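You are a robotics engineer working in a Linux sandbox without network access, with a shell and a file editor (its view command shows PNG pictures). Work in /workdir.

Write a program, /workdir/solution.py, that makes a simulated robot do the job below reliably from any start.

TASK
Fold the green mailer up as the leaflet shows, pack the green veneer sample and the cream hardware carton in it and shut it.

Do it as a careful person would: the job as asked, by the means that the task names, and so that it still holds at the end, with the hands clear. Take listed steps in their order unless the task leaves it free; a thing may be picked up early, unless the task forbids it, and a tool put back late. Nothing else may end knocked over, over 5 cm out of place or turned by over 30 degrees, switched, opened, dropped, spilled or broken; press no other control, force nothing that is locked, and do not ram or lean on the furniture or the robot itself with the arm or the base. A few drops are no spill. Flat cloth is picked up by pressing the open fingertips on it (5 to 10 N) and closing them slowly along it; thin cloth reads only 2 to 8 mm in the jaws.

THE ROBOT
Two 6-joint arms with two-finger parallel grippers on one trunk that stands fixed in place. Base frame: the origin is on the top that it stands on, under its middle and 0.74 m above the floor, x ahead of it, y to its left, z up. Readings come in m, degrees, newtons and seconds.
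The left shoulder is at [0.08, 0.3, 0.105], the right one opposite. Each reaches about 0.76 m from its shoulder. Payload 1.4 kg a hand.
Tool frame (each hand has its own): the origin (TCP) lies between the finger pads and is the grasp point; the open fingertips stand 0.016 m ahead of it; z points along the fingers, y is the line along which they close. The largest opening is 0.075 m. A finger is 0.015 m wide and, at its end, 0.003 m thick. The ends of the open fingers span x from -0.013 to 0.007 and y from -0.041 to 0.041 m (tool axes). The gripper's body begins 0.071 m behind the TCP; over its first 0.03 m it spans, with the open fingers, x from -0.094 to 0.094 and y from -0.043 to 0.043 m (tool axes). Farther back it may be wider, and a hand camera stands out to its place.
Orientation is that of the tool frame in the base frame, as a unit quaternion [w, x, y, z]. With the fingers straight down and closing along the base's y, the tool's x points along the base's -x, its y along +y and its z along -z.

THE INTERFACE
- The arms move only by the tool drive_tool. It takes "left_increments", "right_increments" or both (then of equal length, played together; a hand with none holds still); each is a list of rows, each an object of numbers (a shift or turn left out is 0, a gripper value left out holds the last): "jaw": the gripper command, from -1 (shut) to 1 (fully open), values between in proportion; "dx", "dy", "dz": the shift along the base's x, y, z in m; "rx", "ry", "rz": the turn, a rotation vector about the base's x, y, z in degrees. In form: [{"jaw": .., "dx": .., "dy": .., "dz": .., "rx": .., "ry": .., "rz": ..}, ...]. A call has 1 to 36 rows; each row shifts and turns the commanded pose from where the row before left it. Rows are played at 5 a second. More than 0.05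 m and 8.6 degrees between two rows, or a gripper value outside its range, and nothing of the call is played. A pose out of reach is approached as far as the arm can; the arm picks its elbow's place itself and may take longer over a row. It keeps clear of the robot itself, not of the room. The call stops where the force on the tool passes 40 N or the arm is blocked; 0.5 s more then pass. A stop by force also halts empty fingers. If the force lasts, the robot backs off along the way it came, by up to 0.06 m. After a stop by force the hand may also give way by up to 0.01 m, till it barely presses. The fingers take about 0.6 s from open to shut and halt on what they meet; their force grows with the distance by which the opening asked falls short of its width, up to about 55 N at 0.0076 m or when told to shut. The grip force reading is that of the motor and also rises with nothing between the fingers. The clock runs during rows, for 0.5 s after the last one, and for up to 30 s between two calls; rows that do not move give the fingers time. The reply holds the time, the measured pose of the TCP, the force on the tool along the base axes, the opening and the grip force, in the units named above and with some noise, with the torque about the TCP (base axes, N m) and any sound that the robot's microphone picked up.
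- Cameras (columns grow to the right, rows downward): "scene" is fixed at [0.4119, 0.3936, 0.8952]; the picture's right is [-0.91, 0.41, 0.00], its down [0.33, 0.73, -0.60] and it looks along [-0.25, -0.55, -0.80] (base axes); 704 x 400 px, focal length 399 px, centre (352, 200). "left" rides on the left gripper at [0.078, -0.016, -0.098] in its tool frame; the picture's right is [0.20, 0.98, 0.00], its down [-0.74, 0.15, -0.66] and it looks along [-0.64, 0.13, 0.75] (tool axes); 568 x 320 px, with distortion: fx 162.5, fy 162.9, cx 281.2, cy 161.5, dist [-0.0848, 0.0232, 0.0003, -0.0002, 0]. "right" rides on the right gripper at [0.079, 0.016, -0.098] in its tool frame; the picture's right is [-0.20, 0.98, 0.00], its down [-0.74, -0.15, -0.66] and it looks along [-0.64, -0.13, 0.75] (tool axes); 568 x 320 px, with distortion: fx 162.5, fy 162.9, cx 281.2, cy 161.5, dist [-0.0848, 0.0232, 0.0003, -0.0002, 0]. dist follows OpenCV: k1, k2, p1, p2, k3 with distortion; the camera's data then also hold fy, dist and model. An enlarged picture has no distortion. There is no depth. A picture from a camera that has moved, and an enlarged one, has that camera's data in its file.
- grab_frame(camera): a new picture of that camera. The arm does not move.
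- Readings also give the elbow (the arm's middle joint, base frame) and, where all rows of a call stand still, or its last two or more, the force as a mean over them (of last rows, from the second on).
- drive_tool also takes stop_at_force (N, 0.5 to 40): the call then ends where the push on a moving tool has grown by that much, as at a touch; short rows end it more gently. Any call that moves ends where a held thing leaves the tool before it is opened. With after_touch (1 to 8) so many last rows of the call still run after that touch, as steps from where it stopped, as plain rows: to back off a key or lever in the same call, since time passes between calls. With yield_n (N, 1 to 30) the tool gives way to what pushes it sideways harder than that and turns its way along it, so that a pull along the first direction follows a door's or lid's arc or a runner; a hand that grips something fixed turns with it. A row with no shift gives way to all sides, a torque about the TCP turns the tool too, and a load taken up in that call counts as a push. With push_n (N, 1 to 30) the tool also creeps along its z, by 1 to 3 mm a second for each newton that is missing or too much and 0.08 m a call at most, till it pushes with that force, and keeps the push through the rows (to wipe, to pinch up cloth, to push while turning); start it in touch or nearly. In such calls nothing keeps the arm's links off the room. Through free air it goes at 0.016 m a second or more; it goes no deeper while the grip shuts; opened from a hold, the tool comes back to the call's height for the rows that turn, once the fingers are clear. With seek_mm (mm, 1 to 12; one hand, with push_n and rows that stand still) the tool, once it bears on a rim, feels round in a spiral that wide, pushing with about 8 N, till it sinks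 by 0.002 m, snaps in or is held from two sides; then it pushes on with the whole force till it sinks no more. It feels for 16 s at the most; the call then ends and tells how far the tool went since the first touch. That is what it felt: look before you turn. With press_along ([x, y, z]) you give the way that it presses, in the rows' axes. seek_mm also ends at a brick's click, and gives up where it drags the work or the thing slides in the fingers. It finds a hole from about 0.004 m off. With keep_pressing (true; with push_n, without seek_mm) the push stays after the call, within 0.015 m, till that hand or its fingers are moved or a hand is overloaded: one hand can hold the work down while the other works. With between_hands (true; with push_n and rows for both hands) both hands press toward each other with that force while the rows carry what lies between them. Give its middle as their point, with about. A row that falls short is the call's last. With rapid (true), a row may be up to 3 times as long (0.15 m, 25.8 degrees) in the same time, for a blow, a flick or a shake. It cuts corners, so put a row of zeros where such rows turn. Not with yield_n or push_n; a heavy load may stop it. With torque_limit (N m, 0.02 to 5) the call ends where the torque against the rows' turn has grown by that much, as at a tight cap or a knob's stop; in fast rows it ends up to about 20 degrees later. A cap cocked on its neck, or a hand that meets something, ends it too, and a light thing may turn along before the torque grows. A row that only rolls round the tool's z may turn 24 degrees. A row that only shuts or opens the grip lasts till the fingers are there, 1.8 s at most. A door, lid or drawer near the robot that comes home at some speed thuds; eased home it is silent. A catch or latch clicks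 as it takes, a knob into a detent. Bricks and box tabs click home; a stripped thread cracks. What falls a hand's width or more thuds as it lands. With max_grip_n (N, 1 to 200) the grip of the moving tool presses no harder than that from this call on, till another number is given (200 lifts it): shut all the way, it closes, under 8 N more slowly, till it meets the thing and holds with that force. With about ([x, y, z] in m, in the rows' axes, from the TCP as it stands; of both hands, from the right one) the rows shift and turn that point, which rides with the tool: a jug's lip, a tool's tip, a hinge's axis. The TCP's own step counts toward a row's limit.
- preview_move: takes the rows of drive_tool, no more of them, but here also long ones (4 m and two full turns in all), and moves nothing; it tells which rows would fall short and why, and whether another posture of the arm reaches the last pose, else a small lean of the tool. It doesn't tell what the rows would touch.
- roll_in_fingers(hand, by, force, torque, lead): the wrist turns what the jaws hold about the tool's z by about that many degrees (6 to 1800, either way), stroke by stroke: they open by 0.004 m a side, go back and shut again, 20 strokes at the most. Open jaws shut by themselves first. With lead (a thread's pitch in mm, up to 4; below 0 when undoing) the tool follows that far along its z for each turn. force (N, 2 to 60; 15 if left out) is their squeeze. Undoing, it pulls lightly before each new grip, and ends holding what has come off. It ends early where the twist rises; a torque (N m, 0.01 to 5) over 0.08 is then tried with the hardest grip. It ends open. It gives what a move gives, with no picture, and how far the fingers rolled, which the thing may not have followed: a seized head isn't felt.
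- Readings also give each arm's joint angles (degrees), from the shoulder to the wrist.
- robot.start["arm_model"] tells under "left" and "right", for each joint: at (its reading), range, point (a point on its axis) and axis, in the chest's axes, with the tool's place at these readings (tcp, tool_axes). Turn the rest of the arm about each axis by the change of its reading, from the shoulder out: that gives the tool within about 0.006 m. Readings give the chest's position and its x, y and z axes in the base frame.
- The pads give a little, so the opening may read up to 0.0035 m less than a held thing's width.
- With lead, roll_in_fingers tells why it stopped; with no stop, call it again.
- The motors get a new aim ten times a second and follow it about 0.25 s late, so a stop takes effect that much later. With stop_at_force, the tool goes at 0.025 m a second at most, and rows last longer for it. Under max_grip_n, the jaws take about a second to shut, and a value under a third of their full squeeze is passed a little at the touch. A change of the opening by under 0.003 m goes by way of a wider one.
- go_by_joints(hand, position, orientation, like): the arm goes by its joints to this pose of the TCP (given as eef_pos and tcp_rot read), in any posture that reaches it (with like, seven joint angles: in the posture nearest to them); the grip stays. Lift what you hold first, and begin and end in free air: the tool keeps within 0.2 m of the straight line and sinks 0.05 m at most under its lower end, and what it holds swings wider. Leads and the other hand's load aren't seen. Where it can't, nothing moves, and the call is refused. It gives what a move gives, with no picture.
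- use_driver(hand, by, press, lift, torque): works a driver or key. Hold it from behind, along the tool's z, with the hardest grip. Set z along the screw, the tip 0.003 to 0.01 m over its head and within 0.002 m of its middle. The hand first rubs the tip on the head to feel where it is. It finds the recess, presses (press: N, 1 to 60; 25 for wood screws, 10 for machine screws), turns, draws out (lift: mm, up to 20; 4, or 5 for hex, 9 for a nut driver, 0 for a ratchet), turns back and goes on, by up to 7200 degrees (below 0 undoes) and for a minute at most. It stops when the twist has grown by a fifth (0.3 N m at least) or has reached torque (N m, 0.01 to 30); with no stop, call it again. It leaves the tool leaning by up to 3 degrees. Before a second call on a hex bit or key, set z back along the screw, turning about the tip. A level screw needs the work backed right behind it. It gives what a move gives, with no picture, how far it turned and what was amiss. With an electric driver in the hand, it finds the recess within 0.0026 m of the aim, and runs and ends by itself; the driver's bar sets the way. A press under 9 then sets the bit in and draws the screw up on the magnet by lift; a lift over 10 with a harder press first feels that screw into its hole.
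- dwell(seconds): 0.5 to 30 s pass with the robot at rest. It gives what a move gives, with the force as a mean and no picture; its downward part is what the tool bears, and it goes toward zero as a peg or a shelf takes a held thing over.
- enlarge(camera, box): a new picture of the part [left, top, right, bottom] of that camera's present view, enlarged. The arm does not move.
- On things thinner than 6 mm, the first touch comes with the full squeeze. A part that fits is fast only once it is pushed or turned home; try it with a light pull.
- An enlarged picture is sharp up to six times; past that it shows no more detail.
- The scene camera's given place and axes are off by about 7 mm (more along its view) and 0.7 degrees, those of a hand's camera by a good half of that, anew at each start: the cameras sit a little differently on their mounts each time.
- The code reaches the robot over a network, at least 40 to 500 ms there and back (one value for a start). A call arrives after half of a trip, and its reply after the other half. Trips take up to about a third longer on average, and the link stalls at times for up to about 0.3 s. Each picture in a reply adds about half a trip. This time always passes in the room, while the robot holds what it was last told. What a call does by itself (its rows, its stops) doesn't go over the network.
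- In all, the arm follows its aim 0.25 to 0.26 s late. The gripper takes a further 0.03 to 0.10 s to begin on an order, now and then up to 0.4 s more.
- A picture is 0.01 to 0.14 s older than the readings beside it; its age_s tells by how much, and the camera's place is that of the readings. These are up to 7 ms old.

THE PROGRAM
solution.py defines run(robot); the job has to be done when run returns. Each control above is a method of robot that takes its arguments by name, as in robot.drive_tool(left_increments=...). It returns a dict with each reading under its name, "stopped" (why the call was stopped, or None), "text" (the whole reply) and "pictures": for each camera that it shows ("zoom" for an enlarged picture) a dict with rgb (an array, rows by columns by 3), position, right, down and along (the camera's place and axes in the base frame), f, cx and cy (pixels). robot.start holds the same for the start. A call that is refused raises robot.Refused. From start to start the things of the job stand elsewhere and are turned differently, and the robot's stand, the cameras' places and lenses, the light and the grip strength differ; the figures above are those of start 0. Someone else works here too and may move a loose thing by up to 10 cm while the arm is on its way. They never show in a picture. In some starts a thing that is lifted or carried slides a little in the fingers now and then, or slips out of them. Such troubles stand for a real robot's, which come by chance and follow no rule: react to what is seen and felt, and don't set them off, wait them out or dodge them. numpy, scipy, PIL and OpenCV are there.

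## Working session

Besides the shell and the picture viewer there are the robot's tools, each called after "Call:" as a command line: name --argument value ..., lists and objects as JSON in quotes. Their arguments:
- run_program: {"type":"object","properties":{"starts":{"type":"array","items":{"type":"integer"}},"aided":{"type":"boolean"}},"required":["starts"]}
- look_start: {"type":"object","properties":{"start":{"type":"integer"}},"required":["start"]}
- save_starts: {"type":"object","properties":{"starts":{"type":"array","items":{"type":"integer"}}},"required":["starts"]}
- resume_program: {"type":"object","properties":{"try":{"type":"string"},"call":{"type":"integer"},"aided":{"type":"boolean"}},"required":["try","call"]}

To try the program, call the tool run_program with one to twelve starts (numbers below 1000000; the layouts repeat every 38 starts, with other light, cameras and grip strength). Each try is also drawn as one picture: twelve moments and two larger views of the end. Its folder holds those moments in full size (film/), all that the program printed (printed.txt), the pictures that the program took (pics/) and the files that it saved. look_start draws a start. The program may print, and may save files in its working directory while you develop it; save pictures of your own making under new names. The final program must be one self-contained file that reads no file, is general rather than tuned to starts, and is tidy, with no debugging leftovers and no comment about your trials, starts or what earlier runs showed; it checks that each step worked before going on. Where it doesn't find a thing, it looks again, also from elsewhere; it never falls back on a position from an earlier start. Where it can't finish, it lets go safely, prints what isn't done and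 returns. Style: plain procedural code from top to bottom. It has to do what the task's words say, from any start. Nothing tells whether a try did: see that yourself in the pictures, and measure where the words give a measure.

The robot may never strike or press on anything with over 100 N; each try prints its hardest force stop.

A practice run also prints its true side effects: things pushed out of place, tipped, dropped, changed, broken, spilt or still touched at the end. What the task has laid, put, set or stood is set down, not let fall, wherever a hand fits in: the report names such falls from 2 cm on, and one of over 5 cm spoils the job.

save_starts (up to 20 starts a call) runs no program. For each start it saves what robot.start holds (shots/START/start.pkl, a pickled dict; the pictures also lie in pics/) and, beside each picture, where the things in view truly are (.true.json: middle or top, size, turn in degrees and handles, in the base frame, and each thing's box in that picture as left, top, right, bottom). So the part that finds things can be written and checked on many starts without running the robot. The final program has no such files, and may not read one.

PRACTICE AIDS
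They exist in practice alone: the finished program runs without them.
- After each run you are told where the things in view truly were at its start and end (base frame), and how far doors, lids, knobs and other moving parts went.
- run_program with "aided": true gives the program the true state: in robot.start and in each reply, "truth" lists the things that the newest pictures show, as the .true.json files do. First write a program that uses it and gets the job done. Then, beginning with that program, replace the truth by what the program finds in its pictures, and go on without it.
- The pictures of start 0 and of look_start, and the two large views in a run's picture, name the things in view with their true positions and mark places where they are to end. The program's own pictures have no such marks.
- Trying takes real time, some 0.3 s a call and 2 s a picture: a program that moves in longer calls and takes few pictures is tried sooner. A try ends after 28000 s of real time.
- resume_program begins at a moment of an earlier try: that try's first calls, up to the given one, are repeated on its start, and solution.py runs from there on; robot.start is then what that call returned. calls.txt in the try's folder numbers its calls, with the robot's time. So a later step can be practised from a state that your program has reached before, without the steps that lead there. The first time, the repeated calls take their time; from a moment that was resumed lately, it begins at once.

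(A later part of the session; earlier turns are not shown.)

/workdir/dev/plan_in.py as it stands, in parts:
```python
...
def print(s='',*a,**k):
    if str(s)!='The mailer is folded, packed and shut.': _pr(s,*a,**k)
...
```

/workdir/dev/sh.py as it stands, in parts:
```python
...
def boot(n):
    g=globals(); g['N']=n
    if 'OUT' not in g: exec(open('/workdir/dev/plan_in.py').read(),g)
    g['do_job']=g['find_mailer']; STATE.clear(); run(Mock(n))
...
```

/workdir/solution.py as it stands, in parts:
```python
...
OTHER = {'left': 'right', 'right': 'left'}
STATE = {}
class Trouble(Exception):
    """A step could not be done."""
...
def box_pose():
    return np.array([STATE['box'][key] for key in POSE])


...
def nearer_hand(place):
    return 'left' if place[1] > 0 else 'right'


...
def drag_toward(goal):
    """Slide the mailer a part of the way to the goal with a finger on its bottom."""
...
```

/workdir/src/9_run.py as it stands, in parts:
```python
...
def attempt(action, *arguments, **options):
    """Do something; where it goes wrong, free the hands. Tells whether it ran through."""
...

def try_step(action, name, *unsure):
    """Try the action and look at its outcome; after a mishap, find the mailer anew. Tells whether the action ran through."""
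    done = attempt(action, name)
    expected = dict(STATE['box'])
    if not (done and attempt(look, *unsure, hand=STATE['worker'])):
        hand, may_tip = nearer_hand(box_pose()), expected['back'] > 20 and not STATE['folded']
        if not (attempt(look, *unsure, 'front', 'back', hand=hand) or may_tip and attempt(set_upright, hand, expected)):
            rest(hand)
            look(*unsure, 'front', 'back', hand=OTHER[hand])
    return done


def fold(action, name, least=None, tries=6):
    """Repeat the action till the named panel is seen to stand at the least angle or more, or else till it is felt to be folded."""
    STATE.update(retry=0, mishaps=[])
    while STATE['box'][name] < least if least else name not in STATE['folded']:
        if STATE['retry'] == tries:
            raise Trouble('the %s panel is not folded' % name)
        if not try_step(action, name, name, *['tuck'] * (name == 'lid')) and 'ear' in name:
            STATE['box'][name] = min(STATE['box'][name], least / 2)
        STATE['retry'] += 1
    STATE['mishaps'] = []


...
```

Call:
resume_program --try "094_start319" --call 199

```text
start 319: the program ran to its end; ended at 610 s after 12 calls; force stops 0; side effects: none; picture: runs/096_start319/film.png
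truly, at the start (base frame, m): green mailer middle [0.238, -0.322, 0.002], turned -41.0 degrees; green veneer sample middle [0.117, -0.025, 0.008], turned 31.0 degrees; cream hardware carton middle [0.532, -0.378, 0.009], turned 154.0 degrees; green mailer right back ear middle [0.385, -0.336, 0.002], turned to 0.0 degrees (shut 90.0, open 0.0); green mailer right lid wing middle [0.434, -0.263, 0.002], turned to 0.0 degrees (shut 90.0, open 0.0); green mailer back wall middle [0.295, -0.256, 0.002], turned to -0.0 degrees (shut 90.0, open 0.0); green mailer lid middle [0.35, -0.192, 0.002], turned to -0.0 degrees (shut 90.0, open 0.0); green mailer right outer wall middle [0.336, -0.407, 0.002], turned to -0.0 degrees (shut 90.0, open 0.0); green mailer right wall top middle [0.361, -0.429, 0.002], turned to 0.0 degrees (shut 90.0, open 0.0); green mailer right inner wall middle [0.387, -0.45, 0.002], turned to 0.0 degrees (shut 90.0, open 0.0); green mailer tuck flap middle [0.404, -0.13, 0.002], turned to -0.0 degrees (shut 90.0, open 0.0); green mailer right front ear middle [0.273, -0.466, 0.002], turned to -0.0 degrees (shut 90.0, open 0.0); green mailer left lid wing middle [0.268, -0.12, 0.002], turned to 0.0 degrees (shut 90.0, open 0.0); green mailer left back ear middle [0.203, -0.179, 0.002], turned to 0.0 degrees (shut 90.0, open 0.0); green mailer front wall middle [0.181, -0.388, 0.002], turned to 0.0 degrees (shut 90.0, open 0.0); green mailer left outer wall middle [0.14, -0.238, 0.002], turned to -0.0 degrees (shut 90.0, open 0.0)
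truly, at the end (base frame, m): green mailer middle [0.387, -0.354, 0.002], turned -126.0 degrees; green veneer sample middle [0.205, 0.335, 0.008], turned -91.0 degrees; green mailer inside top [0.39, -0.356, 0.003], turned -126.0 degrees; cream hardware carton middle [0.631, -0.293, 0.009], turned -180.0 degrees; green mailer right front ear middle [0.259, -0.409, 0.027], turned to -0.1 degrees (shut 90.0, open 0.0); green mailer right lid wing middle [0.43, -0.522, 0.088], turned to 0.5 degrees (shut 90.0, open 0.0); green mailer right outer wall middle [0.31, -0.458, 0.002], turned to 0.0 degrees (shut 90.0, open 0.0); green mailer right back ear middle [0.377, -0.496, 0.023], turned to 0.6 degrees (shut 90.0, open 0.0); green mailer front wall middle [0.33, -0.312, 0.028], turned to 61.6 degrees (shut 90.0, open 0.0); green mailer right wall top middle [0.29, -0.485, 0.002], turned to 0.0 degrees (shut 90.0, open 0.0); green mailer right inner wall middle [0.27, -0.512, 0.002], turned to -0.0 degrees (shut 90.0, open 0.0); green mailer lid middle [0.495, -0.434, 0.087], turned to 0.3 degrees (shut 90.0, open 0.0); green mailer back wall middle [0.449, -0.4, 0.024], turned to 47.6 degrees (shut 90.0, open 0.0); green mailer tuck flap middle [0.539, -0.466, 0.148], turned to 0.8 degrees (shut 90.0, open 0.0); green mailer left lid wing middle [0.557, -0.344, 0.091], turned to 13.5 degrees (shut 90.0, open 0.0); green mailer left front ear middle [0.401, -0.216, 0.027], turned to -1.0 degrees (shut 90.0, open 0.0)
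truly, parts that move: green mailer right back ear turns from 90 (shut) to 0 (open) degrees: 0 at the start, 0 to 0.6 on the way, 0.6 at the end; green mailer right lid wing turns from 90 (shut) to 0 (open) degrees: 0 at the start, 0 to 0.5 on the way, 0.5 at the end; green mailer back wall turns from 90 (shut) to 0 (open) degrees: -0 at the start, -0 to 48.7 on the way, 47.6 at the end; green mailer lid turns from 90 (shut) to 0 (open) degrees: -0 at the start, -0 to 0.5 on the way, 0.3 at the end; green mailer right outer wall turns from 90 (shut) to 0 (open) degrees: -0 at the start, -0 to -0 on the way, 0 at the end; green mailer right wall top turns from 90 (shut) to 0 (open) degrees: 0 at the start, 0 to 0 on the way, 0 at the end; green mailer right inner wall turns from 90 (shut) to 0 (open) degrees: 0 at the start, 0 to 0 on the way, -0 at the end; green mailer tuck flap turns from 90 (shut) to 0 (open) degrees: -0 at the start, -0 to 0.8 on the way, 0.8 at the end
after {'x': 0.381, 'y': -0.36, 'yaw': -126.983, 'front': 61.769, 'back': 47.305, 'tipped': 0.0, 'front ear-': 0.0}
```

```bash
cd /workdir; python3 - <<'E'
import re
f='src/9_run.py'; t=open(f).read()
a=t.index("def try_step("); b=t.index("def fold(")
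t=t[:a]+'''def try_step(action, name, *unsure):
    """Try the action and look at its outcome; after a mishap, find the mailer anew. Tells whether the action ran through."""
    done = attempt(action, name)
    expected = dict(STATE['box'])
    if done and attempt(look, *unsure, hand=STATE['worker']):
        return True
    near, may_tip = nearer_hand(box_pose()), expected['back'] > 20 and not STATE['folded']
    for hand in (near, OTHER[near], near):
        if attempt(look, *unsure, 'front', 'back', hand=hand) or may_tip and attempt(set_upright, hand, expected):
            return done
        attempt(rest, hand)
    raise Trouble('the mailer is not found again')


'''+t[b:]
open(f,'w').write(t)
E
./mk; sed -n '/^def finger_on/,/^# ----/p' solution.py; python3 - <<'E'
import ast,builtins,symtable
s=open('/workdir/solution.py').read(); top=symtable.symtable(s,'s','exec')
defined={x.get_name() for x in top.get_symbols() if x.is_assigned() or x.is_imported() or x.is_namespace()}|set(dir(builtins))
def walk(t):
    for x in t.get_symbols():
        if x.is_global() and x.is_referenced() and x.get_name() not in defined: print('undefined',t.get_name(),x.get_name())
    for c in t.get_children(): walk(c)
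walk(top)
import re
print('unused',[n.name for n in ast.parse(s).body if isinstance(n,ast.FunctionDef) and len(re.findall(r'\b%s\b'%n.name,s))<2])
print([w for w in ('DBG','pickle','open(','truth','RES') if w in s], len(s.splitlines()))
E
cat > tmp/t7.py <<'E'
exec(open('dev/sh.py').read())
exec(open('dev/plan_in.py').read()) if False else None
n=int(sys.argv[1]); boot(n)
print('booted',box_pose(),flush=True)
g=box_pose()+[0,0.05*(-1 if box_pose()[1]>0 else 1),0]
print(try_step(lambda _: drag_toward(g),'front','front'),box_pose(),STATE['mishaps'],flush=True)
def bad(_): raise Trouble('x')
print(try_step(bad,'front','front'),flush=True)
E
(timeout 40 python3 tmp/t7.py 8 2>&1 | tail -8 & timeout 40 python3 tmp/t7.py 20 2>&1 | tail -8; wait)
```

```text
def finger_on(spots, poses, force, approach=0.04):
    """The hand and its waypoint for pressing a finger on one of the spots of a thing, at all of these poses."""
    for spot, lean in product(spots, (20, 36)):
        options = [(hand, step(spot, leaning(*angles), 0, force=-force * Z, pace=0.02))
                   for angles in lattice(*[(0, lean, -lean)] * 2, range(0, 360, 30)) for hand in SIDE]
        rooms = [room_at(hand, [press, backed_off(press, approach)], poses, 15 * press['R'][2, 2] ** 4).min()
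                 * clear_of_mailer(hand, at_pose([press], poses[0])[0]) for hand, press in options]
        if max(rooms) > 1:
            return options[np.argmax(rooms)]
    raise Trouble('no finger reaches it')


def drag(spots, start, goal, force=5):
    """Press a finger on one of the spots of a thing and slide that from the start to the goal."""
    release()
    hand, press = finger_on(spots, np.linspace(start, goal, 6), force)
    first, last = at_pose([press], start) + at_pose([press], goal)
    pull = press['force'] + 0.9 * force * unit(last['p'] - first['p'])
    rest(OTHER[hand])
    STATE['worker'] = hand
    visit(hand, [backed_off(first, 0.04), backed_off(first, 0.008), dict(first, pace=0.004),
                 dict(first, force=pull), dict(last, force=pull),
                 last, backed_off(last, 0), backed_off(last, 0.04)])


def drag_toward(goal):
    """Slide the mailer a part of the way to the goal with a finger on its bottom."""
    shift = (goal - box_pose()) * [1, 1, 0]
    if np.linalg.norm(shift) < 0.02:
        raise Trouble('there is no way to turn the mailer')
    nearer = box_pose() + shift * min(1, 0.08 / np.linalg.norm(shift))
    drag([[0, -0.01, CARD + sum(ITEMS[name][2] for name in STATE['packed'])]], box_pose(), nearer)
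    STATE['box'] = lying_at(nearer, STATE['box'])
    look(hand=STATE['worker'])
    if np.linalg.norm((nearer - box_pose())[:2]) > 0.04:
        STATE['mishaps'].append(box_pose())


def find_tipped(hand, expected):
    """The blank as it is seen to lie tipped back onto its lid."""
    cams, measured, fits = [snap(hand)] + close_up(), STATE['box'], []
    for sag in (7, 11, 3):
        STATE['box'] = dict(expected, tipped=expected['back'] - sag, back=expected['back'] - sag)
        fits.append((measure(cams, ('front',)), STATE['box']))
    STATE['box'] = measured
    share, tipped = max(fits, key=lambda fit: fit[0])
    if share < 0.55:
        raise Trouble('the mailer is not seen to have tipped over')
    return tipped


def set_upright(hand, expected):
    """Reach in behind the front wall of a blank that has tipped over, and press its bottom onto the table again."""
    tipped = find_tipped(hand, expected)
    upright = STATE['box'] = dict(tipped, tipped=0)
    hand, press = finger_on([[0, 0.01, CARD + 0.008]], box_pose()[None], 0, 0.17)
    path = [dict(press, p=press['p'] + [0, back, up]) for back, up in ((0.025, 0.16), (0.02, 0.08), (-0.015, 0), (-0.015, 0))]
    STATE.update(box=tipped, worker=hand)
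    try:
        rest(OTHER[hand])
        visit(hand, on_box(path + [backed_off(path[-1], 0.1)]))
    finally:
        STATE['box'] = upright
    look('front', 'back', hand=hand)


# ---------------------------------------------------------------- the folds
unused ['run']
['RES'] 2411
          ~~~~~~~~^^^^^^^^^^^^^^^^^^^^^
  File "/workdir/src/9_run.py", line 36, in try_step
    done = attempt(action, name)
  File "<string>", line 36, in attempt
  File "/workdir/tmp/t7.py", line 7, in bad
    def bad(_): raise Trouble('x')
                ^^^^^^^^^^^^^^^^^^
Trouble: x
          ~~~~~~~~^^^^^^^^^^^^^^^^^^^^^
  File "/workdir/src/9_run.py", line 36, in try_step
    done = attempt(action, name)
  File "<string>", line 36, in attempt
  File "/workdir/tmp/t7.py", line 7, in bad
    def bad(_): raise Trouble('x')
                ^^^^^^^^^^^^^^^^^^
Trouble: x
```

```bash
cd /workdir; grep -n "RES" solution.py | head -3 | cut -c1-120; sed -i 's/^def bad(_)/import ast as _a\nfor _n in _a.parse(open("solution.py").read()).body:\n    if getattr(_n,"name","")=="attempt": exec(compile(_a.Module([_n],[]),"s","exec"))\ndef bad(_)/' tmp/t7.py; timeout 30 python3 tmp/t7.py 8 2>&1 | tail -8; cp solution.py tmp/clean_097.py; md5sum solution.py
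```

```text
842:    return cv2.resize(clear.astype(np.float32), (width, height), interpolation=cv2.INTER_NEAREST)
booted [ 0.231 -0.314 92.   ]
True [ 0.231 -0.264 92.   ] []
Bad: x.
False
bb2475f59a737bbe639cb4bfeb6fcfea  solution.py
```

Call:
run_program --starts '[324,325,326,327,328,329,330,331,332,333]'

```text
start 324: the program ran to its end; ended at 1336 s after 532 calls; force stops 2, the hardest at 40 N; side effects: none; picture: runs/097_start324/film.png
truly, at the start (base frame, m): green mailer middle [0.249, -0.15, 0.002], turned 82.0 degrees; green veneer sample middle [0.2, -0.476, 0.008], turned -27.0 degrees; green mailer inside top [0.245, -0.15, 0.003], turned 82.0 degrees; cream hardware carton middle [0.003, 0.111, 0.009], turned 27.0 degrees; green mailer right inner wall middle [0.275, 0.044, 0.002], turned to 0.0 degrees (shut 90.0, open 0.0); green mailer left inner wall middle [0.222, -0.345, 0.002], turned to 0.0 degrees (shut 90.0, open 0.0); green mailer right wall top middle [0.27, 0.011, 0.002], turned to 0.0 degrees (shut 90.0, open 0.0); green mailer left wall top middle [0.227, -0.312, 0.002], turned to 0.0 degrees (shut 90.0, open 0.0); green mailer right front ear middle [0.35, -0.043, 0.002], turned to -0.0 degrees (shut 90.0, open 0.0); green mailer right outer wall middle [0.266, -0.022, 0.002], turned to -0.0 degrees (shut 90.0, open 0.0); green mailer left outer wall middle [0.231, -0.278, 0.002], turned to -0.0 degrees (shut 90.0, open 0.0); green mailer left front ear middle [0.317, -0.281, 0.002], turned to -0.0 degrees (shut 90.0, open 0.0); green mailer left back ear middle [0.148, -0.258, 0.002], turned to 0.0 degrees (shut 90.0, open 0.0); green mailer right back ear middle [0.18, -0.02, 0.002], turned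 to 0.0 degrees (shut 90.0, open 0.0); green mailer left lid wing middle [0.062, -0.236, 0.002], turned to 0.0 degrees (shut 90.0, open 0.0)
truly, at the end (base frame, m): green mailer middle [0.257, 0.008, 0.002], turned -87.0 degrees; green veneer sample middle [0.253, 0.01, 0.011], turned 95.0 degrees; green mailer left wall top middle [0.252, 0.103, 0.062], turned to 92.7 degrees (shut 90.0, open 0.0); green mailer left outer wall middle [0.251, 0.106, 0.032], turned to 89.6 degrees (shut 90.0, open 0.0); green mailer left inner wall middle [0.252, 0.099, 0.032], turned to 86.6 degrees (shut 90.0, open 0.0); green mailer left back ear middle [0.283, 0.105, 0.03], turned to 89.5 degrees (shut 90.0, open 0.0); green mailer left lid wing middle [0.253, 0.094, 0.038], turned to 92.0 degrees (shut 90.0, open 0.0); green mailer right wall top middle [0.263, -0.087, 0.062], turned to 92.9 degrees (shut 90.0, open 0.0); green mailer right outer wall middle [0.263, -0.09, 0.032], turned to 89.6 degrees (shut 90.0, open 0.0); green mailer right inner wall middle [0.263, -0.083, 0.032], turned to 86.4 degrees (shut 90.0, open 0.0); green mailer right lid wing middle [0.264, -0.078, 0.038], turned to 92.6 degrees (shut 90.0, open 0.0); green mailer lid middle [0.258, 0.008, 0.06], turned to 91.7 degrees (shut 90.0, open 0.0)
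truly, parts that move: green mailer right inner wall turns from 90 (shut) to 0 (open) degrees: 0 at the start, -0.3 to 108.4 on the way, 86.4 at the end; green mailer left inner wall turns from 90 (shut) to 0 (open) degrees: 0 at the start, 0 to 108.8 on the way, 86.6 at the end; green mailer right wall top turns from 90 (shut) to 0 (open) degrees: 0 at the start, -0.1 to 94.5 on the way, 92.9 at the end; green mailer left wall top turns from 90 (shut) to 0 (open) degrees: 0 at the start, -0.1 to 98.1 on the way, 92.7 at the end; green mailer right front ear turns from 90 (shut) to 0 (open) degrees: -0 at the start, -0.2 to 89.6 on the way, 89.5 at the end; green mailer right outer wall turns from 90 (shut) to 0 (open) degrees: -0 at the start, -0 to 90 on the way, 89.6 at the end; green mailer left outer wall turns from 90 (shut) to 0 (open) degrees: -0 at the start, -0 to 91.9 on the way, 89.6 at the end; green mailer left front ear turns from 90 (shut) to 0 (open) degrees: -0 at the start, -0.2 to 105.4 on the way, 89.5 at the end
Raise front wall: a move was cut short.
Raise front wall: a move was cut short.
The mailer is folded, packed and shut.

start 325: the program ran to its end; ended at 1110 s after 431 calls; force stops 0; side effects: none; picture: runs/097_start325/film.png
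truly, at the start (base frame, m): green mailer middle [0.234, 0.199, 0.002], turned 106.0 degrees; green veneer sample middle [0.158, -0.056, 0.008], turned -103.0 degrees; green mailer inside top [0.231, 0.198, 0.003], turned 106.0 degrees; cream hardware carton middle [0.043, 0.47, 0.009], turned -25.0 degrees; green mailer front wall middle [0.318, 0.224, 0.002], turned to 0.0 degrees (shut 90.0, open 0.0); green mailer right front ear middle [0.283, 0.338, 0.002], turned to -0.0 degrees (shut 90.0, open 0.0); green mailer left front ear middle [0.351, 0.108, 0.002], turned to -0.0 degrees (shut 90.0, open 0.0); green mailer right outer wall middle [0.198, 0.323, 0.002], turned to -0.0 degrees (shut 90.0, open 0.0); green mailer right wall top middle [0.188, 0.355, 0.002], turned to 0.0 degrees (shut 90.0, open 0.0); green mailer right inner wall middle [0.179, 0.387, 0.002], turned to 0.0 degrees (shut 90.0, open 0.0); green mailer left outer wall middle [0.271, 0.075, 0.002], turned to -0.0 degrees (shut 90.0, open 0.0); green mailer back wall middle [0.151, 0.174, 0.002], turned to -0.0 degrees (shut 90.0, open 0.0); green mailer right back ear middle [0.118, 0.29, 0.002], turned to 0.0 degrees (shut 90.0, open 0.0); green mailer left wall top middle [0.281, 0.043, 0.002], turned to 0.0 degrees (shut 90.0, open 0.0); green mailer left inner wall middle [0.29, 0.011, 0.002], turned to 0.0 degrees (shut 90.0, open 0.0); green mailer left back ear middle [0.186, 0.06, 0.002], turned to 0.0 degrees (shut 90.0, open 0.0)
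truly, at the end (base frame, m): green mailer right wall top middle [0.261, -0.102, 0.062], turned to 92.9 degrees (shut 90.0, open 0.0); green mailer right outer wall middle [0.26, -0.105, 0.032], turned to 89.6 degrees (shut 90.0, open 0.0); green mailer right inner wall middle [0.261, -0.098, 0.032], turned to 86.4 degrees (shut 90.0, open 0.0); green mailer right lid wing middle [0.263, -0.093, 0.038], turned to 91.4 degrees (shut 90.0, open 0.0); green mailer left wall top middle [0.288, 0.087, 0.063], turned to 90.9 degrees (shut 90.0, open 0.0); green mailer left outer wall middle [0.289, 0.09, 0.032], turned to 89.6 degrees (shut 90.0, open 0.0); green mailer left inner wall middle [0.288, 0.083, 0.032], turned to 88.4 degrees (shut 90.0, open 0.0); green mailer left lid wing middle [0.288, 0.077, 0.038], turned to 92.2 degrees (shut 90.0, open 0.0); green mailer lid middle [0.275, -0.008, 0.06], turned to 91.7 degrees (shut 90.0, open 0.0); leaflet middle [-0.162, 0.25, 0.133], turned 91.0 degrees; green mailer back wall middle [0.33, -0.016, 0.032], turned to 90.7 degrees (shut 90.0, open 0.0); green mailer tuck flap middle [0.221, 0.0, 0.031], turned to 87.8 degrees (shut 90.0, open 0.0); green mailer front wall middle [0.218, 0.001, 0.032], turned to 89.6 degrees (shut 90.0, open 0.0)
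truly, parts that move: green mailer front wall turns from 90 (shut) to 0 (open) degrees: 0 at the start, 0 to 91.2 on the way, 89.6 at the end; green mailer right front ear turns from 90 (shut) to 0 (open) degrees: -0 at the start, -0.1 to 101.8 on the way, 89.5 at the end; green mailer left front ear turns from 90 (shut) to 0 (open) degrees: -0 at the start, -0.1 to 89.6 on the way, 89.5 at the end; green mailer right outer wall turns from 90 (shut) to 0 (open) degrees: -0 at the start, -0 to 91.6 on the way, 89.6 at the end; green mailer right wall top turns from 90 (shut) to 0 (open) degrees: 0 at the start, -0.1 to 98 on the way, 92.9 at the end; green mailer right inner wall turns from 90 (shut) to 0 (open) degrees: 0 at the start, 0 to 109.6 on the way, 86.4 at the end; green mailer left outer wall turns from 90 (shut) to 0 (open) degrees: -0 at the start, -0 to 90.1 on the way, 89.6 at the end; green mailer back wall turns from 90 (shut) to 0 (open) degrees: -0 at the start, -0.1 to 91.3 on the way, 90.7 at the end
The mailer is folded, packed and shut.

start 326: the program ran to its end; ended at 1102 s after 465 calls; force stops 1, the hardest at 40 N; side effects: none; picture: runs/097_start326/film.png
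truly, at the start (base frame, m): green mailer middle [0.233, -0.297, 0.002], turned 90.0 degrees; green veneer sample middle [0.051, -0.54, 0.008], turned 70.0 degrees; green mailer inside top [0.229, -0.297, 0.003], turned 90.0 degrees; cream hardware carton middle [0.19, 0.076, 0.009], turned 3.0 degrees; green mailer front wall middle [0.32, -0.296, 0.002], turned to 0.0 degrees (shut 90.0, open 0.0); green mailer left front ear middle [0.319, -0.416, 0.002], turned to -0.0 degrees (shut 90.0, open 0.0); green mailer right front ear middle [0.319, -0.177, 0.002], turned to -0.0 degrees (shut 90.0, open 0.0); green mailer left outer wall middle [0.234, -0.426, 0.002], turned to -0.0 degrees (shut 90.0, open 0.0); green mailer right outer wall middle [0.233, -0.168, 0.002], turned to -0.0 degrees (shut 90.0, open 0.0); green mailer left wall top middle [0.234, -0.459, 0.002], turned to 0.0 degrees (shut 90.0, open 0.0); green mailer back wall middle [0.146, -0.297, 0.002], turned to -0.0 degrees (shut 90.0, open 0.0); green mailer left inner wall middle [0.234, -0.493, 0.002], turned to 0.0 degrees (shut 90.0, open 0.0); green mailer right inner wall middle [0.233, -0.1, 0.002], turned to 0.0 degrees (shut 90.0, open 0.0); green mailer left back ear middle [0.148, -0.417, 0.002], turned to 0.0 degrees (shut 90.0, open 0.0); green mailer right back ear middle [0.147, -0.177, 0.002], turned to 0.0 degrees (shut 90.0, open 0.0); green mailer lid middle [0.061, -0.297, 0.002], turned to -0.0 degrees (shut 90.0, open 0.0)
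truly, at the end (base frame, m): green mailer middle [0.231, 0.002, 0.002], turned -112.0 degrees; green mailer left wall top middle [0.266, 0.09, 0.062], turned to 93.1 degrees (shut 90.0, open 0.0); green mailer left front ear middle [0.237, 0.102, 0.031], turned to 89.5 degrees (shut 90.0, open 0.0); green mailer left outer wall middle [0.267, 0.093, 0.032], turned to 89.6 degrees (shut 90.0, open 0.0); green mailer left inner wall middle [0.265, 0.087, 0.032], turned to 86.3 degrees (shut 90.0, open 0.0); green mailer right wall top middle [0.196, -0.087, 0.062], turned to 93.3 degrees (shut 90.0, open 0.0); green mailer left lid wing middle [0.264, 0.082, 0.038], turned to 91.1 degrees (shut 90.0, open 0.0); green mailer right outer wall middle [0.194, -0.09, 0.032], turned to 89.6 degrees (shut 90.0, open 0.0); green mailer right inner wall middle [0.197, -0.083, 0.032], turned to 86.0 degrees (shut 90.0, open 0.0); green mailer right lid wing middle [0.2, -0.079, 0.038], turned to 91.8 degrees (shut 90.0, open 0.0); green mailer front wall middle [0.178, 0.023, 0.032], turned to 89.2 degrees (shut 90.0, open 0.0); green mailer tuck flap middle [0.181, 0.022, 0.031], turned to 88.2 degrees (shut 90.0, open 0.0); green mailer lid middle [0.231, 0.002, 0.06], turned to 91.3 degrees (shut 90.0, open 0.0)
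truly, parts that move: green mailer front wall turns from 90 (shut) to 0 (open) degrees: 0 at the start, 0 to 91.2 on the way, 89.2 at the end; green mailer left front ear turns from 90 (shut) to 0 (open) degrees: -0 at the start, -0 to 109.4 on the way, 89.5 at the end; green mailer right front ear turns from 90 (shut) to 0 (open) degrees: -0 at the start, -0.9 to 89.7 on the way, 89.5 at the end; green mailer left outer wall turns from 90 (shut) to 0 (open) degrees: -0 at the start, -0 to 91.9 on the way, 89.6 at the end; green mailer right outer wall turns from 90 (shut) to 0 (open) degrees: -0 at the start, -0 to 90.1 on the way, 89.6 at the end; green mailer left wall top turns from 90 (shut) to 0 (open) degrees: 0 at the start, -0.1 to 98.3 on the way, 93.1 at the end; green mailer back wall turns from 90 (shut) to 0 (open) degrees: -0 at the start, -0.2 to 91.3 on the way, 91.1 at the end; green mailer left inner wall turns from 90 (shut) to 0 (open) degrees: 0 at the start, -0.1 to 108.5 on the way, 86.3 at the end
Raise front wall: a move was cut short.
The mailer is folded, packed and shut.

start 327: the program ran to its end; ended at 1116 s after 446 calls; force stops 0; side effects: none; picture: runs/097_start327/film.png
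truly, at the start (base frame, m): green mailer middle [0.237, -0.145, 0.002], turned 79.0 degrees; green veneer sample middle [0.039, -0.449, 0.008], turned 41.0 degrees; green mailer inside top [0.233, -0.144, 0.003], turned 79.0 degrees; cream hardware carton middle [0.056, 0.147, 0.009], turned -107.0 degrees; green mailer left front ear middle [0.297, -0.279, 0.002], turned to -0.0 degrees (shut 90.0, open 0.0); green mailer front wall middle [0.322, -0.162, 0.002], turned to 0.0 degrees (shut 90.0, open 0.0); green mailer left outer wall middle [0.211, -0.271, 0.002], turned to -0.0 degrees (shut 90.0, open 0.0); green mailer left wall top middle [0.205, -0.305, 0.002], turned to 0.0 degrees (shut 90.0, open 0.0); green mailer left inner wall middle [0.198, -0.337, 0.002], turned to 0.0 degrees (shut 90.0, open 0.0); green mailer right front ear middle [0.344, -0.044, 0.002], turned to -0.0 degrees (shut 90.0, open 0.0); green mailer left back ear middle [0.129, -0.246, 0.002], turned to 0.0 degrees (shut 90.0, open 0.0); green mailer right inner wall middle [0.276, 0.047, 0.002], turned to 0.0 degrees (shut 90.0, open 0.0); green mailer back wall middle [0.151, -0.128, 0.002], turned to -0.0 degrees (shut 90.0, open 0.0); green mailer right wall top middle [0.269, 0.015, 0.002], turned to 0.0 degrees (shut 90.0, open 0.0); green mailer right outer wall middle [0.262, -0.018, 0.002], turned to -0.0 degrees (shut 90.0, open 0.0); green mailer left lid wing middle [0.046, -0.218, 0.002], turned to 0.0 degrees (shut 90.0, open 0.0)
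truly, at the end (base frame, m): green mailer left wall top middle [0.281, 0.115, 0.062], turned to 93.2 degrees (shut 90.0, open 0.0); green mailer left front ear middle [0.25, 0.123, 0.031], turned to 89.5 degrees (shut 90.0, open 0.0); green mailer left outer wall middle [0.282, 0.118, 0.032], turned to 89.6 degrees (shut 90.0, open 0.0); green mailer left inner wall middle [0.28, 0.111, 0.032], turned to 86.1 degrees (shut 90.0, open 0.0); green mailer left lid wing middle [0.279, 0.106, 0.038], turned to 91.7 degrees (shut 90.0, open 0.0); green mailer right wall top middle [0.229, -0.068, 0.062], turned to 91.6 degrees (shut 90.0, open 0.0); green mailer right outer wall middle [0.228, -0.072, 0.032], turned to 89.6 degrees (shut 90.0, open 0.0); green mailer right inner wall middle [0.23, -0.065, 0.032], turned to 87.8 degrees (shut 90.0, open 0.0); green mailer right lid wing middle [0.232, -0.06, 0.038], turned to 91.8 degrees (shut 90.0, open 0.0); green mailer front wall middle [0.2, 0.039, 0.032], turned to 89.6 degrees (shut 90.0, open 0.0); green mailer tuck flap middle [0.203, 0.038, 0.031], turned to 87.9 degrees (shut 90.0, open 0.0); green mailer lid middle [0.256, 0.023, 0.06], turned to 91.7 degrees (shut 90.0, open 0.0)
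truly, parts that move: green mailer left front ear turns from 90 (shut) to 0 (open) degrees: -0 at the start, -0.1 to 108.4 on the way, 89.5 at the end; green mailer front wall turns from 90 (shut) to 0 (open) degrees: 0 at the start, 0 to 91.2 on the way, 89.6 at the end; green mailer left outer wall turns from 90 (shut) to 0 (open) degrees: -0 at the start, -0 to 92.1 on the way, 89.6 at the end; green mailer left wall top turns from 90 (shut) to 0 (open) degrees: 0 at the start, -0.1 to 98.6 on the way, 93.2 at the end; green mailer left inner wall turns from 90 (shut) to 0 (open) degrees: 0 at the start, -0.1 to 100.2 on the way, 86.1 at the end; green mailer right front ear turns from 90 (shut) to 0 (open) degrees: -0 at the start, -0.8 to 89.6 on the way, 89.5 at the end; green mailer left back ear turns from 90 (shut) to 0 (open) degrees: 0 at the start, 0 to 96.3 on the way, 89.5 at the end; green mailer right inner wall turns from 90 (shut) to 0 (open) degrees: 0 at the start, -0.1 to 104.9 on the way, 87.8 at the end
The mailer is folded, packed and shut.

start 328: the program ran to its end; ended at 1300 s after 507 calls; force stops 1, the hardest at 40 N; side effects: none; picture: runs/097_start328/film.png
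truly, at the start (base frame, m): green mailer middle [0.169, -0.11, 0.002], turned 57.0 degrees; green veneer sample middle [0.207, -0.512, 0.008], turned -55.0 degrees; green mailer inside top [0.166, -0.108, 0.003], turned 57.0 degrees; green mailer front wall middle [0.241, -0.158, 0.002], turned to 0.0 degrees (shut 90.0, open 0.0); green mailer left front ear middle [0.175, -0.257, 0.002], turned to -0.0 degrees (shut 90.0, open 0.0); green mailer right front ear middle [0.307, -0.057, 0.002], turned to -0.0 degrees (shut 90.0, open 0.0); green mailer right inner wall middle [0.277, 0.054, 0.002], turned to 0.0 degrees (shut 90.0, open 0.0); green mailer right wall top middle [0.259, 0.026, 0.002], turned to 0.0 degrees (shut 90.0, open 0.0); green mailer left outer wall middle [0.098, -0.218, 0.002], turned to -0.0 degrees (shut 90.0, open 0.0); green mailer left wall top middle [0.079, -0.246, 0.002], turned to 0.0 degrees (shut 90.0, open 0.0); green mailer right outer wall middle [0.24, -0.002, 0.002], turned to -0.0 degrees (shut 90.0, open 0.0); green mailer left inner wall middle [0.061, -0.274, 0.002], turned to 0.0 degrees (shut 90.0, open 0.0); green mailer right back ear middle [0.163, 0.037, 0.002], turned to 0.0 degrees (shut 90.0, open 0.0); green mailer right lid wing middle [0.085, 0.077, 0.002], turned to 0.0 degrees (shut 90.0, open 0.0); green mailer back wall middle [0.096, -0.062, 0.002], turned to -0.0 degrees (shut 90.0, open 0.0)
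truly, at the end (base frame, m): green mailer middle [0.242, 0.009, 0.002], turned -89.0 degrees; green veneer sample middle [0.24, 0.014, 0.011], turned 90.0 degrees; green mailer inside top [0.246, 0.009, 0.003], turned -89.0 degrees; cream hardware carton middle [0.237, 0.005, 0.028], turned 91.0 degrees; green mailer left wall top middle [0.24, 0.104, 0.062], turned to 93.1 degrees (shut 90.0, open 0.0); green mailer left outer wall middle [0.24, 0.108, 0.032], turned to 89.6 degrees (shut 90.0, open 0.0); green mailer left inner wall middle [0.24, 0.101, 0.032], turned to 86.2 degrees (shut 90.0, open 0.0); green mailer left lid wing middle [0.242, 0.095, 0.038], turned to 92.0 degrees (shut 90.0, open 0.0); green mailer right wall top middle [0.244, -0.086, 0.062], turned to 92.7 degrees (shut 90.0, open 0.0); green mailer right outer wall middle [0.244, -0.089, 0.032], turned to 89.6 degrees (shut 90.0, open 0.0); green mailer right front ear middle [0.212, -0.087, 0.031], turned to 89.5 degrees (shut 90.0, open 0.0); green mailer right inner wall middle [0.244, -0.082, 0.032], turned to 86.6 degrees (shut 90.0, open 0.0); green mailer right lid wing middle [0.245, -0.077, 0.038], turned to 91.8 degrees (shut 90.0, open 0.0); green mailer right back ear middle [0.275, -0.085, 0.03], turned to 89.5 degrees (shut 90.0, open 0.0); green mailer lid middle [0.243, 0.009, 0.06], turned to 91.9 degrees (shut 90.0, open 0.0)
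truly, parts that move: green mailer front wall turns from 90 (shut) to 0 (open) degrees: 0 at the start, 0 to 91.2 on the way, 89.8 at the end; green mailer left front ear turns from 90 (shut) to 0 (open) degrees: -0 at the start, -0.1 to 109.1 on the way, 89.5 at the end; green mailer right front ear turns from 90 (shut) to 0 (open) degrees: -0 at the start, -1.3 to 89.7 on the way, 89.5 at the end; green mailer right inner wall turns from 90 (shut) to 0 (open) degrees: 0 at the start, -0.1 to 108.5 on the way, 86.6 at the end; green mailer right wall top turns from 90 (shut) to 0 (open) degrees: 0 at the start, -0.2 to 93.9 on the way, 92.7 at the end; green mailer left outer wall turns from 90 (shut) to 0 (open) degrees: -0 at the start, -0 to 92.3 on the way, 89.6 at the end; green mailer left wall top turns from 90 (shut) to 0 (open) degrees: 0 at the start, -0.1 to 98.3 on the way, 93.1 at the end; green mailer right outer wall turns from 90 (shut) to 0 (open) degrees: -0 at the start, -0 to 90.1 on the way, 89.6 at the end
Raise front wall: a move was cut short.
Seat wall: a move was cut short.
Put in: the left arm cannot reach a pose.
The mailer is folded, packed and shut.

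start 329: the program ran to its end; ended at 1496 s after 572 calls; force stops 1, the hardest at 40 N; side effects: none; picture: runs/097_start329/film.png
truly, at the start (base frame, m): green mailer middle [0.24, 0.27, 0.002], turned -146.0 degrees; green veneer sample middle [0.583, 0.35, 0.008], turned -120.0 degrees; green mailer inside top [0.242, 0.266, 0.003], turned -146.0 degrees; cream hardware carton middle [0.071, -0.1, 0.009], turned 74.0 degrees; green mailer left front ear middle [0.292, 0.407, 0.002], turned to -0.0 degrees (shut 90.0, open 0.0); leaflet middle [0.47, -0.04, 0.133], turned -135.0 degrees; green mailer front wall middle [0.192, 0.342, 0.002], turned to 0.0 degrees (shut 90.0, open 0.0); green mailer left wall top middle [0.376, 0.36, 0.002], turned to 0.0 degrees (shut 90.0, open 0.0); green mailer left outer wall middle [0.347, 0.341, 0.002], turned to -0.0 degrees (shut 90.0, open 0.0); green mailer left inner wall middle [0.403, 0.378, 0.002], turned to 0.0 degrees (shut 90.0, open 0.0); green mailer tuck flap middle [0.38, 0.058, 0.002], turned to -0.0 degrees (shut 90.0, open 0.0); green mailer right lid wing middle [0.244, 0.065, 0.002], turned to 0.0 degrees (shut 90.0, open 0.0); green mailer right front ear middle [0.093, 0.275, 0.002], turned to -0.0 degrees (shut 90.0, open 0.0); green mailer left back ear middle [0.387, 0.265, 0.002], turned to 0.0 degrees (shut 90.0, open 0.0); green mailer lid middle [0.335, 0.126, 0.002], turned to 0.0 degrees (shut 90.0, open 0.0); green mailer right back ear middle [0.187, 0.132, 0.002], turned to -0.0 degrees (shut 90.0, open 0.0)
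truly, at the end (base frame, m): green mailer middle [0.22, 0.074, 0.002], turned -90.0 degrees; green veneer sample middle [0.22, 0.06, 0.011], turned 90.0 degrees; green mailer inside top [0.224, 0.074, 0.003], turned -90.0 degrees; cream hardware carton middle [0.225, 0.064, 0.028], turned 90.0 degrees; green mailer left wall top middle [0.22, 0.169, 0.063], turned to 86.6 degrees (shut 90.0, open 0.0); green mailer left outer wall middle [0.22, 0.173, 0.032], turned to 89.6 degrees (shut 90.0, open 0.0); green mailer left back ear middle [0.253, 0.169, 0.032], turned to 89.5 degrees (shut 90.0, open 0.0); green mailer left inner wall middle [0.22, 0.165, 0.033], turned to 92.7 degrees (shut 90.0, open 0.0); green mailer left lid wing middle [0.225, 0.16, 0.038], turned to 93.1 degrees (shut 90.0, open 0.0); green mailer right wall top middle [0.22, -0.021, 0.063], turned to 82.7 degrees (shut 90.0, open 0.0); green mailer lid middle [0.224, 0.074, 0.06], turned to 94.8 degrees (shut 90.0, open 0.0); green mailer right outer wall middle [0.22, -0.025, 0.032], turned to 89.6 degrees (shut 90.0, open 0.0); green mailer right back ear middle [0.253, -0.021, 0.032], turned to 89.5 degrees (shut 90.0, open 0.0); green mailer right lid wing middle [0.224, -0.012, 0.038], turned to 92.9 degrees (shut 90.0, open 0.0); green mailer right inner wall middle [0.22, -0.017, 0.033], turned to 96.5 degrees (shut 90.0, open 0.0); green mailer right front ear middle [0.189, -0.021, 0.03], turned to 89.5 degrees (shut 90.0, open 0.0)
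truly, parts that move: green mailer left front ear turns from 90 (shut) to 0 (open) degrees: -0 at the start, -0 to 105.7 on the way, 89.5 at the end; green mailer front wall turns from 90 (shut) to 0 (open) degrees: 0 at the start, 0 to 91.3 on the way, 91.1 at the end; green mailer left wall top turns from 90 (shut) to 0 (open) degrees: 0 at the start, -1 to 98.1 on the way, 86.6 at the end; green mailer left outer wall turns from 90 (shut) to 0 (open) degrees: -0 at the start, -0 to 91.8 on the way, 89.6 at the end; green mailer left inner wall turns from 90 (shut) to 0 (open) degrees: 0 at the start, -0.8 to 107.4 on the way, 92.7 at the end; green mailer tuck flap turns from 90 (shut) to 0 (open) degrees: -0 at the start, -0 to 101.6 on the way, 84.5 at the end; green mailer right lid wing turns from 90 (shut) to 0 (open) degrees: 0 at the start, -1.9 to 172 on the way, 92.9 at the end; green mailer right front ear turns from 90 (shut) to 0 (open) degrees: -0 at the start, -6.2 to 89.5 on the way, 89.5 at the end
Raise front wall: a move was cut short.
Seat wall: a move was cut short.
Stopped because a move was cut short: the mailer is not shut.

start 330: the program ran to its end; ended at 1128 s after 469 calls; force stops 2, the hardest at 40 N; side effects: none; picture: runs/097_start330/film.png
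truly, at the start (base frame, m): green mailer middle [0.246, -0.018, 0.002], turned 49.0 degrees; green veneer sample middle [0.312, -0.277, 0.008], turned -155.0 degrees; green mailer inside top [0.243, -0.016, 0.003], turned 49.0 degrees; cream hardware carton middle [0.254, 0.339, 0.009], turned 5.0 degrees; green mailer right inner wall middle [0.373, 0.131, 0.002], turned to 0.0 degrees (shut 90.0, open 0.0); green mailer right wall top middle [0.352, 0.105, 0.002], turned to 0.0 degrees (shut 90.0, open 0.0); green mailer left front ear middle [0.233, -0.165, 0.002], turned to -0.0 degrees (shut 90.0, open 0.0); green mailer right back ear middle [0.259, 0.128, 0.002], turned to 0.0 degrees (shut 90.0, open 0.0); green mailer right outer wall middle [0.33, 0.08, 0.002], turned to -0.0 degrees (shut 90.0, open 0.0); green mailer front wall middle [0.312, -0.075, 0.002], turned to 0.0 degrees (shut 90.0, open 0.0); green mailer right lid wing middle [0.186, 0.177, 0.002], turned to 0.0 degrees (shut 90.0, open 0.0); green mailer right front ear middle [0.389, 0.017, 0.002], turned to -0.0 degrees (shut 90.0, open 0.0); green mailer left outer wall middle [0.162, -0.116, 0.002], turned to -0.0 degrees (shut 90.0, open 0.0); green mailer left wall top middle [0.14, -0.142, 0.002], turned to 0.0 degrees (shut 90.0, open 0.0); green mailer left inner wall middle [0.118, -0.167, 0.002], turned to 0.0 degrees (shut 90.0, open 0.0); green mailer back wall middle [0.18, 0.038, 0.002], turned to -0.0 degrees (shut 90.0, open 0.0)
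truly, at the end (base frame, m): green mailer inside top [0.286, 0.031, 0.003], turned -97.0 degrees; green mailer left wall top middle [0.293, 0.126, 0.063], turned to 82.7 degrees (shut 90.0, open 0.0); green mailer left front ear middle [0.262, 0.129, 0.031], turned to 89.5 degrees (shut 90.0, open 0.0); green mailer left outer wall middle [0.294, 0.129, 0.032], turned to 89.6 degrees (shut 90.0, open 0.0); green mailer left inner wall middle [0.293, 0.122, 0.033], turned to 96.6 degrees (shut 90.0, open 0.0); green mailer left lid wing middle [0.294, 0.116, 0.038], turned to 92.0 degrees (shut 90.0, open 0.0); green mailer right wall top middle [0.27, -0.063, 0.062], turned to 93.6 degrees (shut 90.0, open 0.0); green mailer right outer wall middle [0.27, -0.067, 0.032], turned to 89.6 degrees (shut 90.0, open 0.0); green mailer right inner wall middle [0.271, -0.06, 0.032], turned to 85.7 degrees (shut 90.0, open 0.0); green mailer right lid wing middle [0.273, -0.055, 0.038], turned to 91.1 degrees (shut 90.0, open 0.0); green mailer front wall middle [0.226, 0.038, 0.032], turned to 90.0 degrees (shut 90.0, open 0.0); green mailer lid middle [0.283, 0.031, 0.06], turned to 92.2 degrees (shut 90.0, open 0.0); green mailer tuck flap middle [0.229, 0.038, 0.031], turned to 87.3 degrees (shut 90.0, open 0.0)
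truly, parts that move: green mailer right inner wall turns from 90 (shut) to 0 (open) degrees: 0 at the start, -0.1 to 107.3 on the way, 85.7 at the end; green mailer right wall top turns from 90 (shut) to 0 (open) degrees: 0 at the start, -0.2 to 98.4 on the way, 93.6 at the end; green mailer left front ear turns from 90 (shut) to 0 (open) degrees: -0 at the start, -0.3 to 89.9 on the way, 89.5 at the end; green mailer right back ear turns from 90 (shut) to 0 (open) degrees: 0 at the start, 0 to 94.3 on the way, 89.5 at the end; green mailer right outer wall turns from 90 (shut) to 0 (open) degrees: -0 at the start, -0 to 91.1 on the way, 89.6 at the end; green mailer front wall turns from 90 (shut) to 0 (open) degrees: 0 at the start, 0 to 91.2 on the way, 90 at the end; green mailer right lid wing turns from 90 (shut) to 0 (open) degrees: 0 at the start, 0 to 172 on the way, 91.1 at the end; green mailer right front ear turns from 90 (shut) to 0 (open) degrees: -0 at the start, -0.4 to 98.9 on the way, 89.5 at the end
Raise front wall: a move was cut short.
Raise front wall: a move was cut short.
The mailer is folded, packed and shut.

start 331: the program ran to its end; ended at 1269 s after 516 calls; force stops 0; side effects: none; picture: runs/097_start331/film.png
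truly, at the start (base frame, m): green mailer middle [0.234, -0.292, 0.002], turned -37.0 degrees; green veneer sample middle [0.132, 0.125, 0.008], turned -51.0 degrees; green mailer inside top [0.236, -0.289, 0.003], turned -37.0 degrees; cream hardware carton middle [0.58, -0.474, 0.009], turned -55.0 degrees; green mailer right front ear middle [0.277, -0.433, 0.002], turned to -0.0 degrees (shut 90.0, open 0.0); green mailer front wall middle [0.181, -0.361, 0.002], turned to 0.0 degrees (shut 90.0, open 0.0); green mailer right wall top middle [0.363, -0.391, 0.002], turned to 0.0 degrees (shut 90.0, open 0.0); green mailer right inner wall middle [0.39, -0.411, 0.002], turned to 0.0 degrees (shut 90.0, open 0.0); green mailer right outer wall middle [0.336, -0.37, 0.002], turned to -0.0 degrees (shut 90.0, open 0.0); leaflet middle [0.508, -0.013, 0.133], turned -42.0 degrees; green mailer left lid wing middle [0.251, -0.088, 0.002], turned to 0.0 degrees (shut 90.0, open 0.0); green mailer tuck flap middle [0.387, -0.09, 0.002], turned to -0.0 degrees (shut 90.0, open 0.0); green mailer left front ear middle [0.086, -0.288, 0.002], turned to -0.0 degrees (shut 90.0, open 0.0); green mailer right back ear middle [0.381, -0.297, 0.002], turned to 0.0 degrees (shut 90.0, open 0.0); green mailer lid middle [0.338, -0.155, 0.002], turned to -0.0 degrees (shut 90.0, open 0.0); green mailer left back ear middle [0.19, -0.152, 0.002], turned to 0.0 degrees (shut 90.0, open 0.0)
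truly, at the end (base frame, m): green mailer middle [0.226, -0.05, 0.002], turned -78.0 degrees; green veneer sample middle [0.233, -0.047, 0.011], turned 106.0 degrees; green mailer inside top [0.23, -0.05, 0.003], turned -78.0 degrees; cream hardware carton middle [0.234, -0.042, 0.028], turned 105.0 degrees; green mailer right wall top middle [0.246, -0.143, 0.063], turned to 86.7 degrees (shut 90.0, open 0.0); green mailer left wall top middle [0.205, 0.043, 0.063], turned to 81.4 degrees (shut 90.0, open 0.0); green mailer right front ear middle [0.215, -0.15, 0.031], turned to 89.5 degrees (shut 90.0, open 0.0); green mailer right outer wall middle [0.247, -0.147, 0.032], turned to 89.6 degrees (shut 90.0, open 0.0); green mailer right inner wall middle [0.245, -0.14, 0.033], turned to 92.6 degrees (shut 90.0, open 0.0); green mailer right lid wing middle [0.245, -0.134, 0.038], turned to 93.3 degrees (shut 90.0, open 0.0); green mailer left outer wall middle [0.204, 0.046, 0.032], turned to 89.6 degrees (shut 90.0, open 0.0); green mailer left lid wing middle [0.208, 0.034, 0.038], turned to 92.1 degrees (shut 90.0, open 0.0); green mailer left inner wall middle [0.206, 0.039, 0.034], turned to 97.8 degrees (shut 90.0, open 0.0); green mailer lid middle [0.226, -0.05, 0.06], turned to 91.4 degrees (shut 90.0, open 0.0); green mailer back wall middle [0.28, -0.038, 0.032], turned to 91.0 degrees (shut 90.0, open 0.0); green mailer front wall middle [0.17, -0.063, 0.032], turned to 89.3 degrees (shut 90.0, open 0.0)
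truly, parts that move: green mailer right front ear turns from 90 (shut) to 0 (open) degrees: -0 at the start, -0.2 to 105.9 on the way, 89.5 at the end; green mailer front wall turns from 90 (shut) to 0 (open) degrees: 0 at the start, 0 to 91.2 on the way, 89.3 at the end; green mailer right wall top turns from 90 (shut) to 0 (open) degrees: 0 at the start, 0 to 98.7 on the way, 86.7 at the end; green mailer right inner wall turns from 90 (shut) to 0 (open) degrees: 0 at the start, 0 to 108 on the way, 92.6 at the end; green mailer right outer wall turns from 90 (shut) to 0 (open) degrees: -0 at the start, -0 to 92.4 on the way, 89.6 at the end; green mailer left lid wing turns from 90 (shut) to 0 (open) degrees: 0 at the start, -2 to 172 on the way, 92.1 at the end; green mailer tuck flap turns from 90 (shut) to 0 (open) degrees: -0 at the start, -0 to 122.8 on the way, 88.2 at the end; green mailer left front ear turns from 90 (shut) to 0 (open) degrees: -0 at the start, -5.1 to 89.6 on the way, 89.5 at the end
The mailer is folded, packed and shut.

start 332: the program ran to its end; ended at 1157 s after 480 calls; force stops 0; side effects: none; picture: runs/097_start332/film.png
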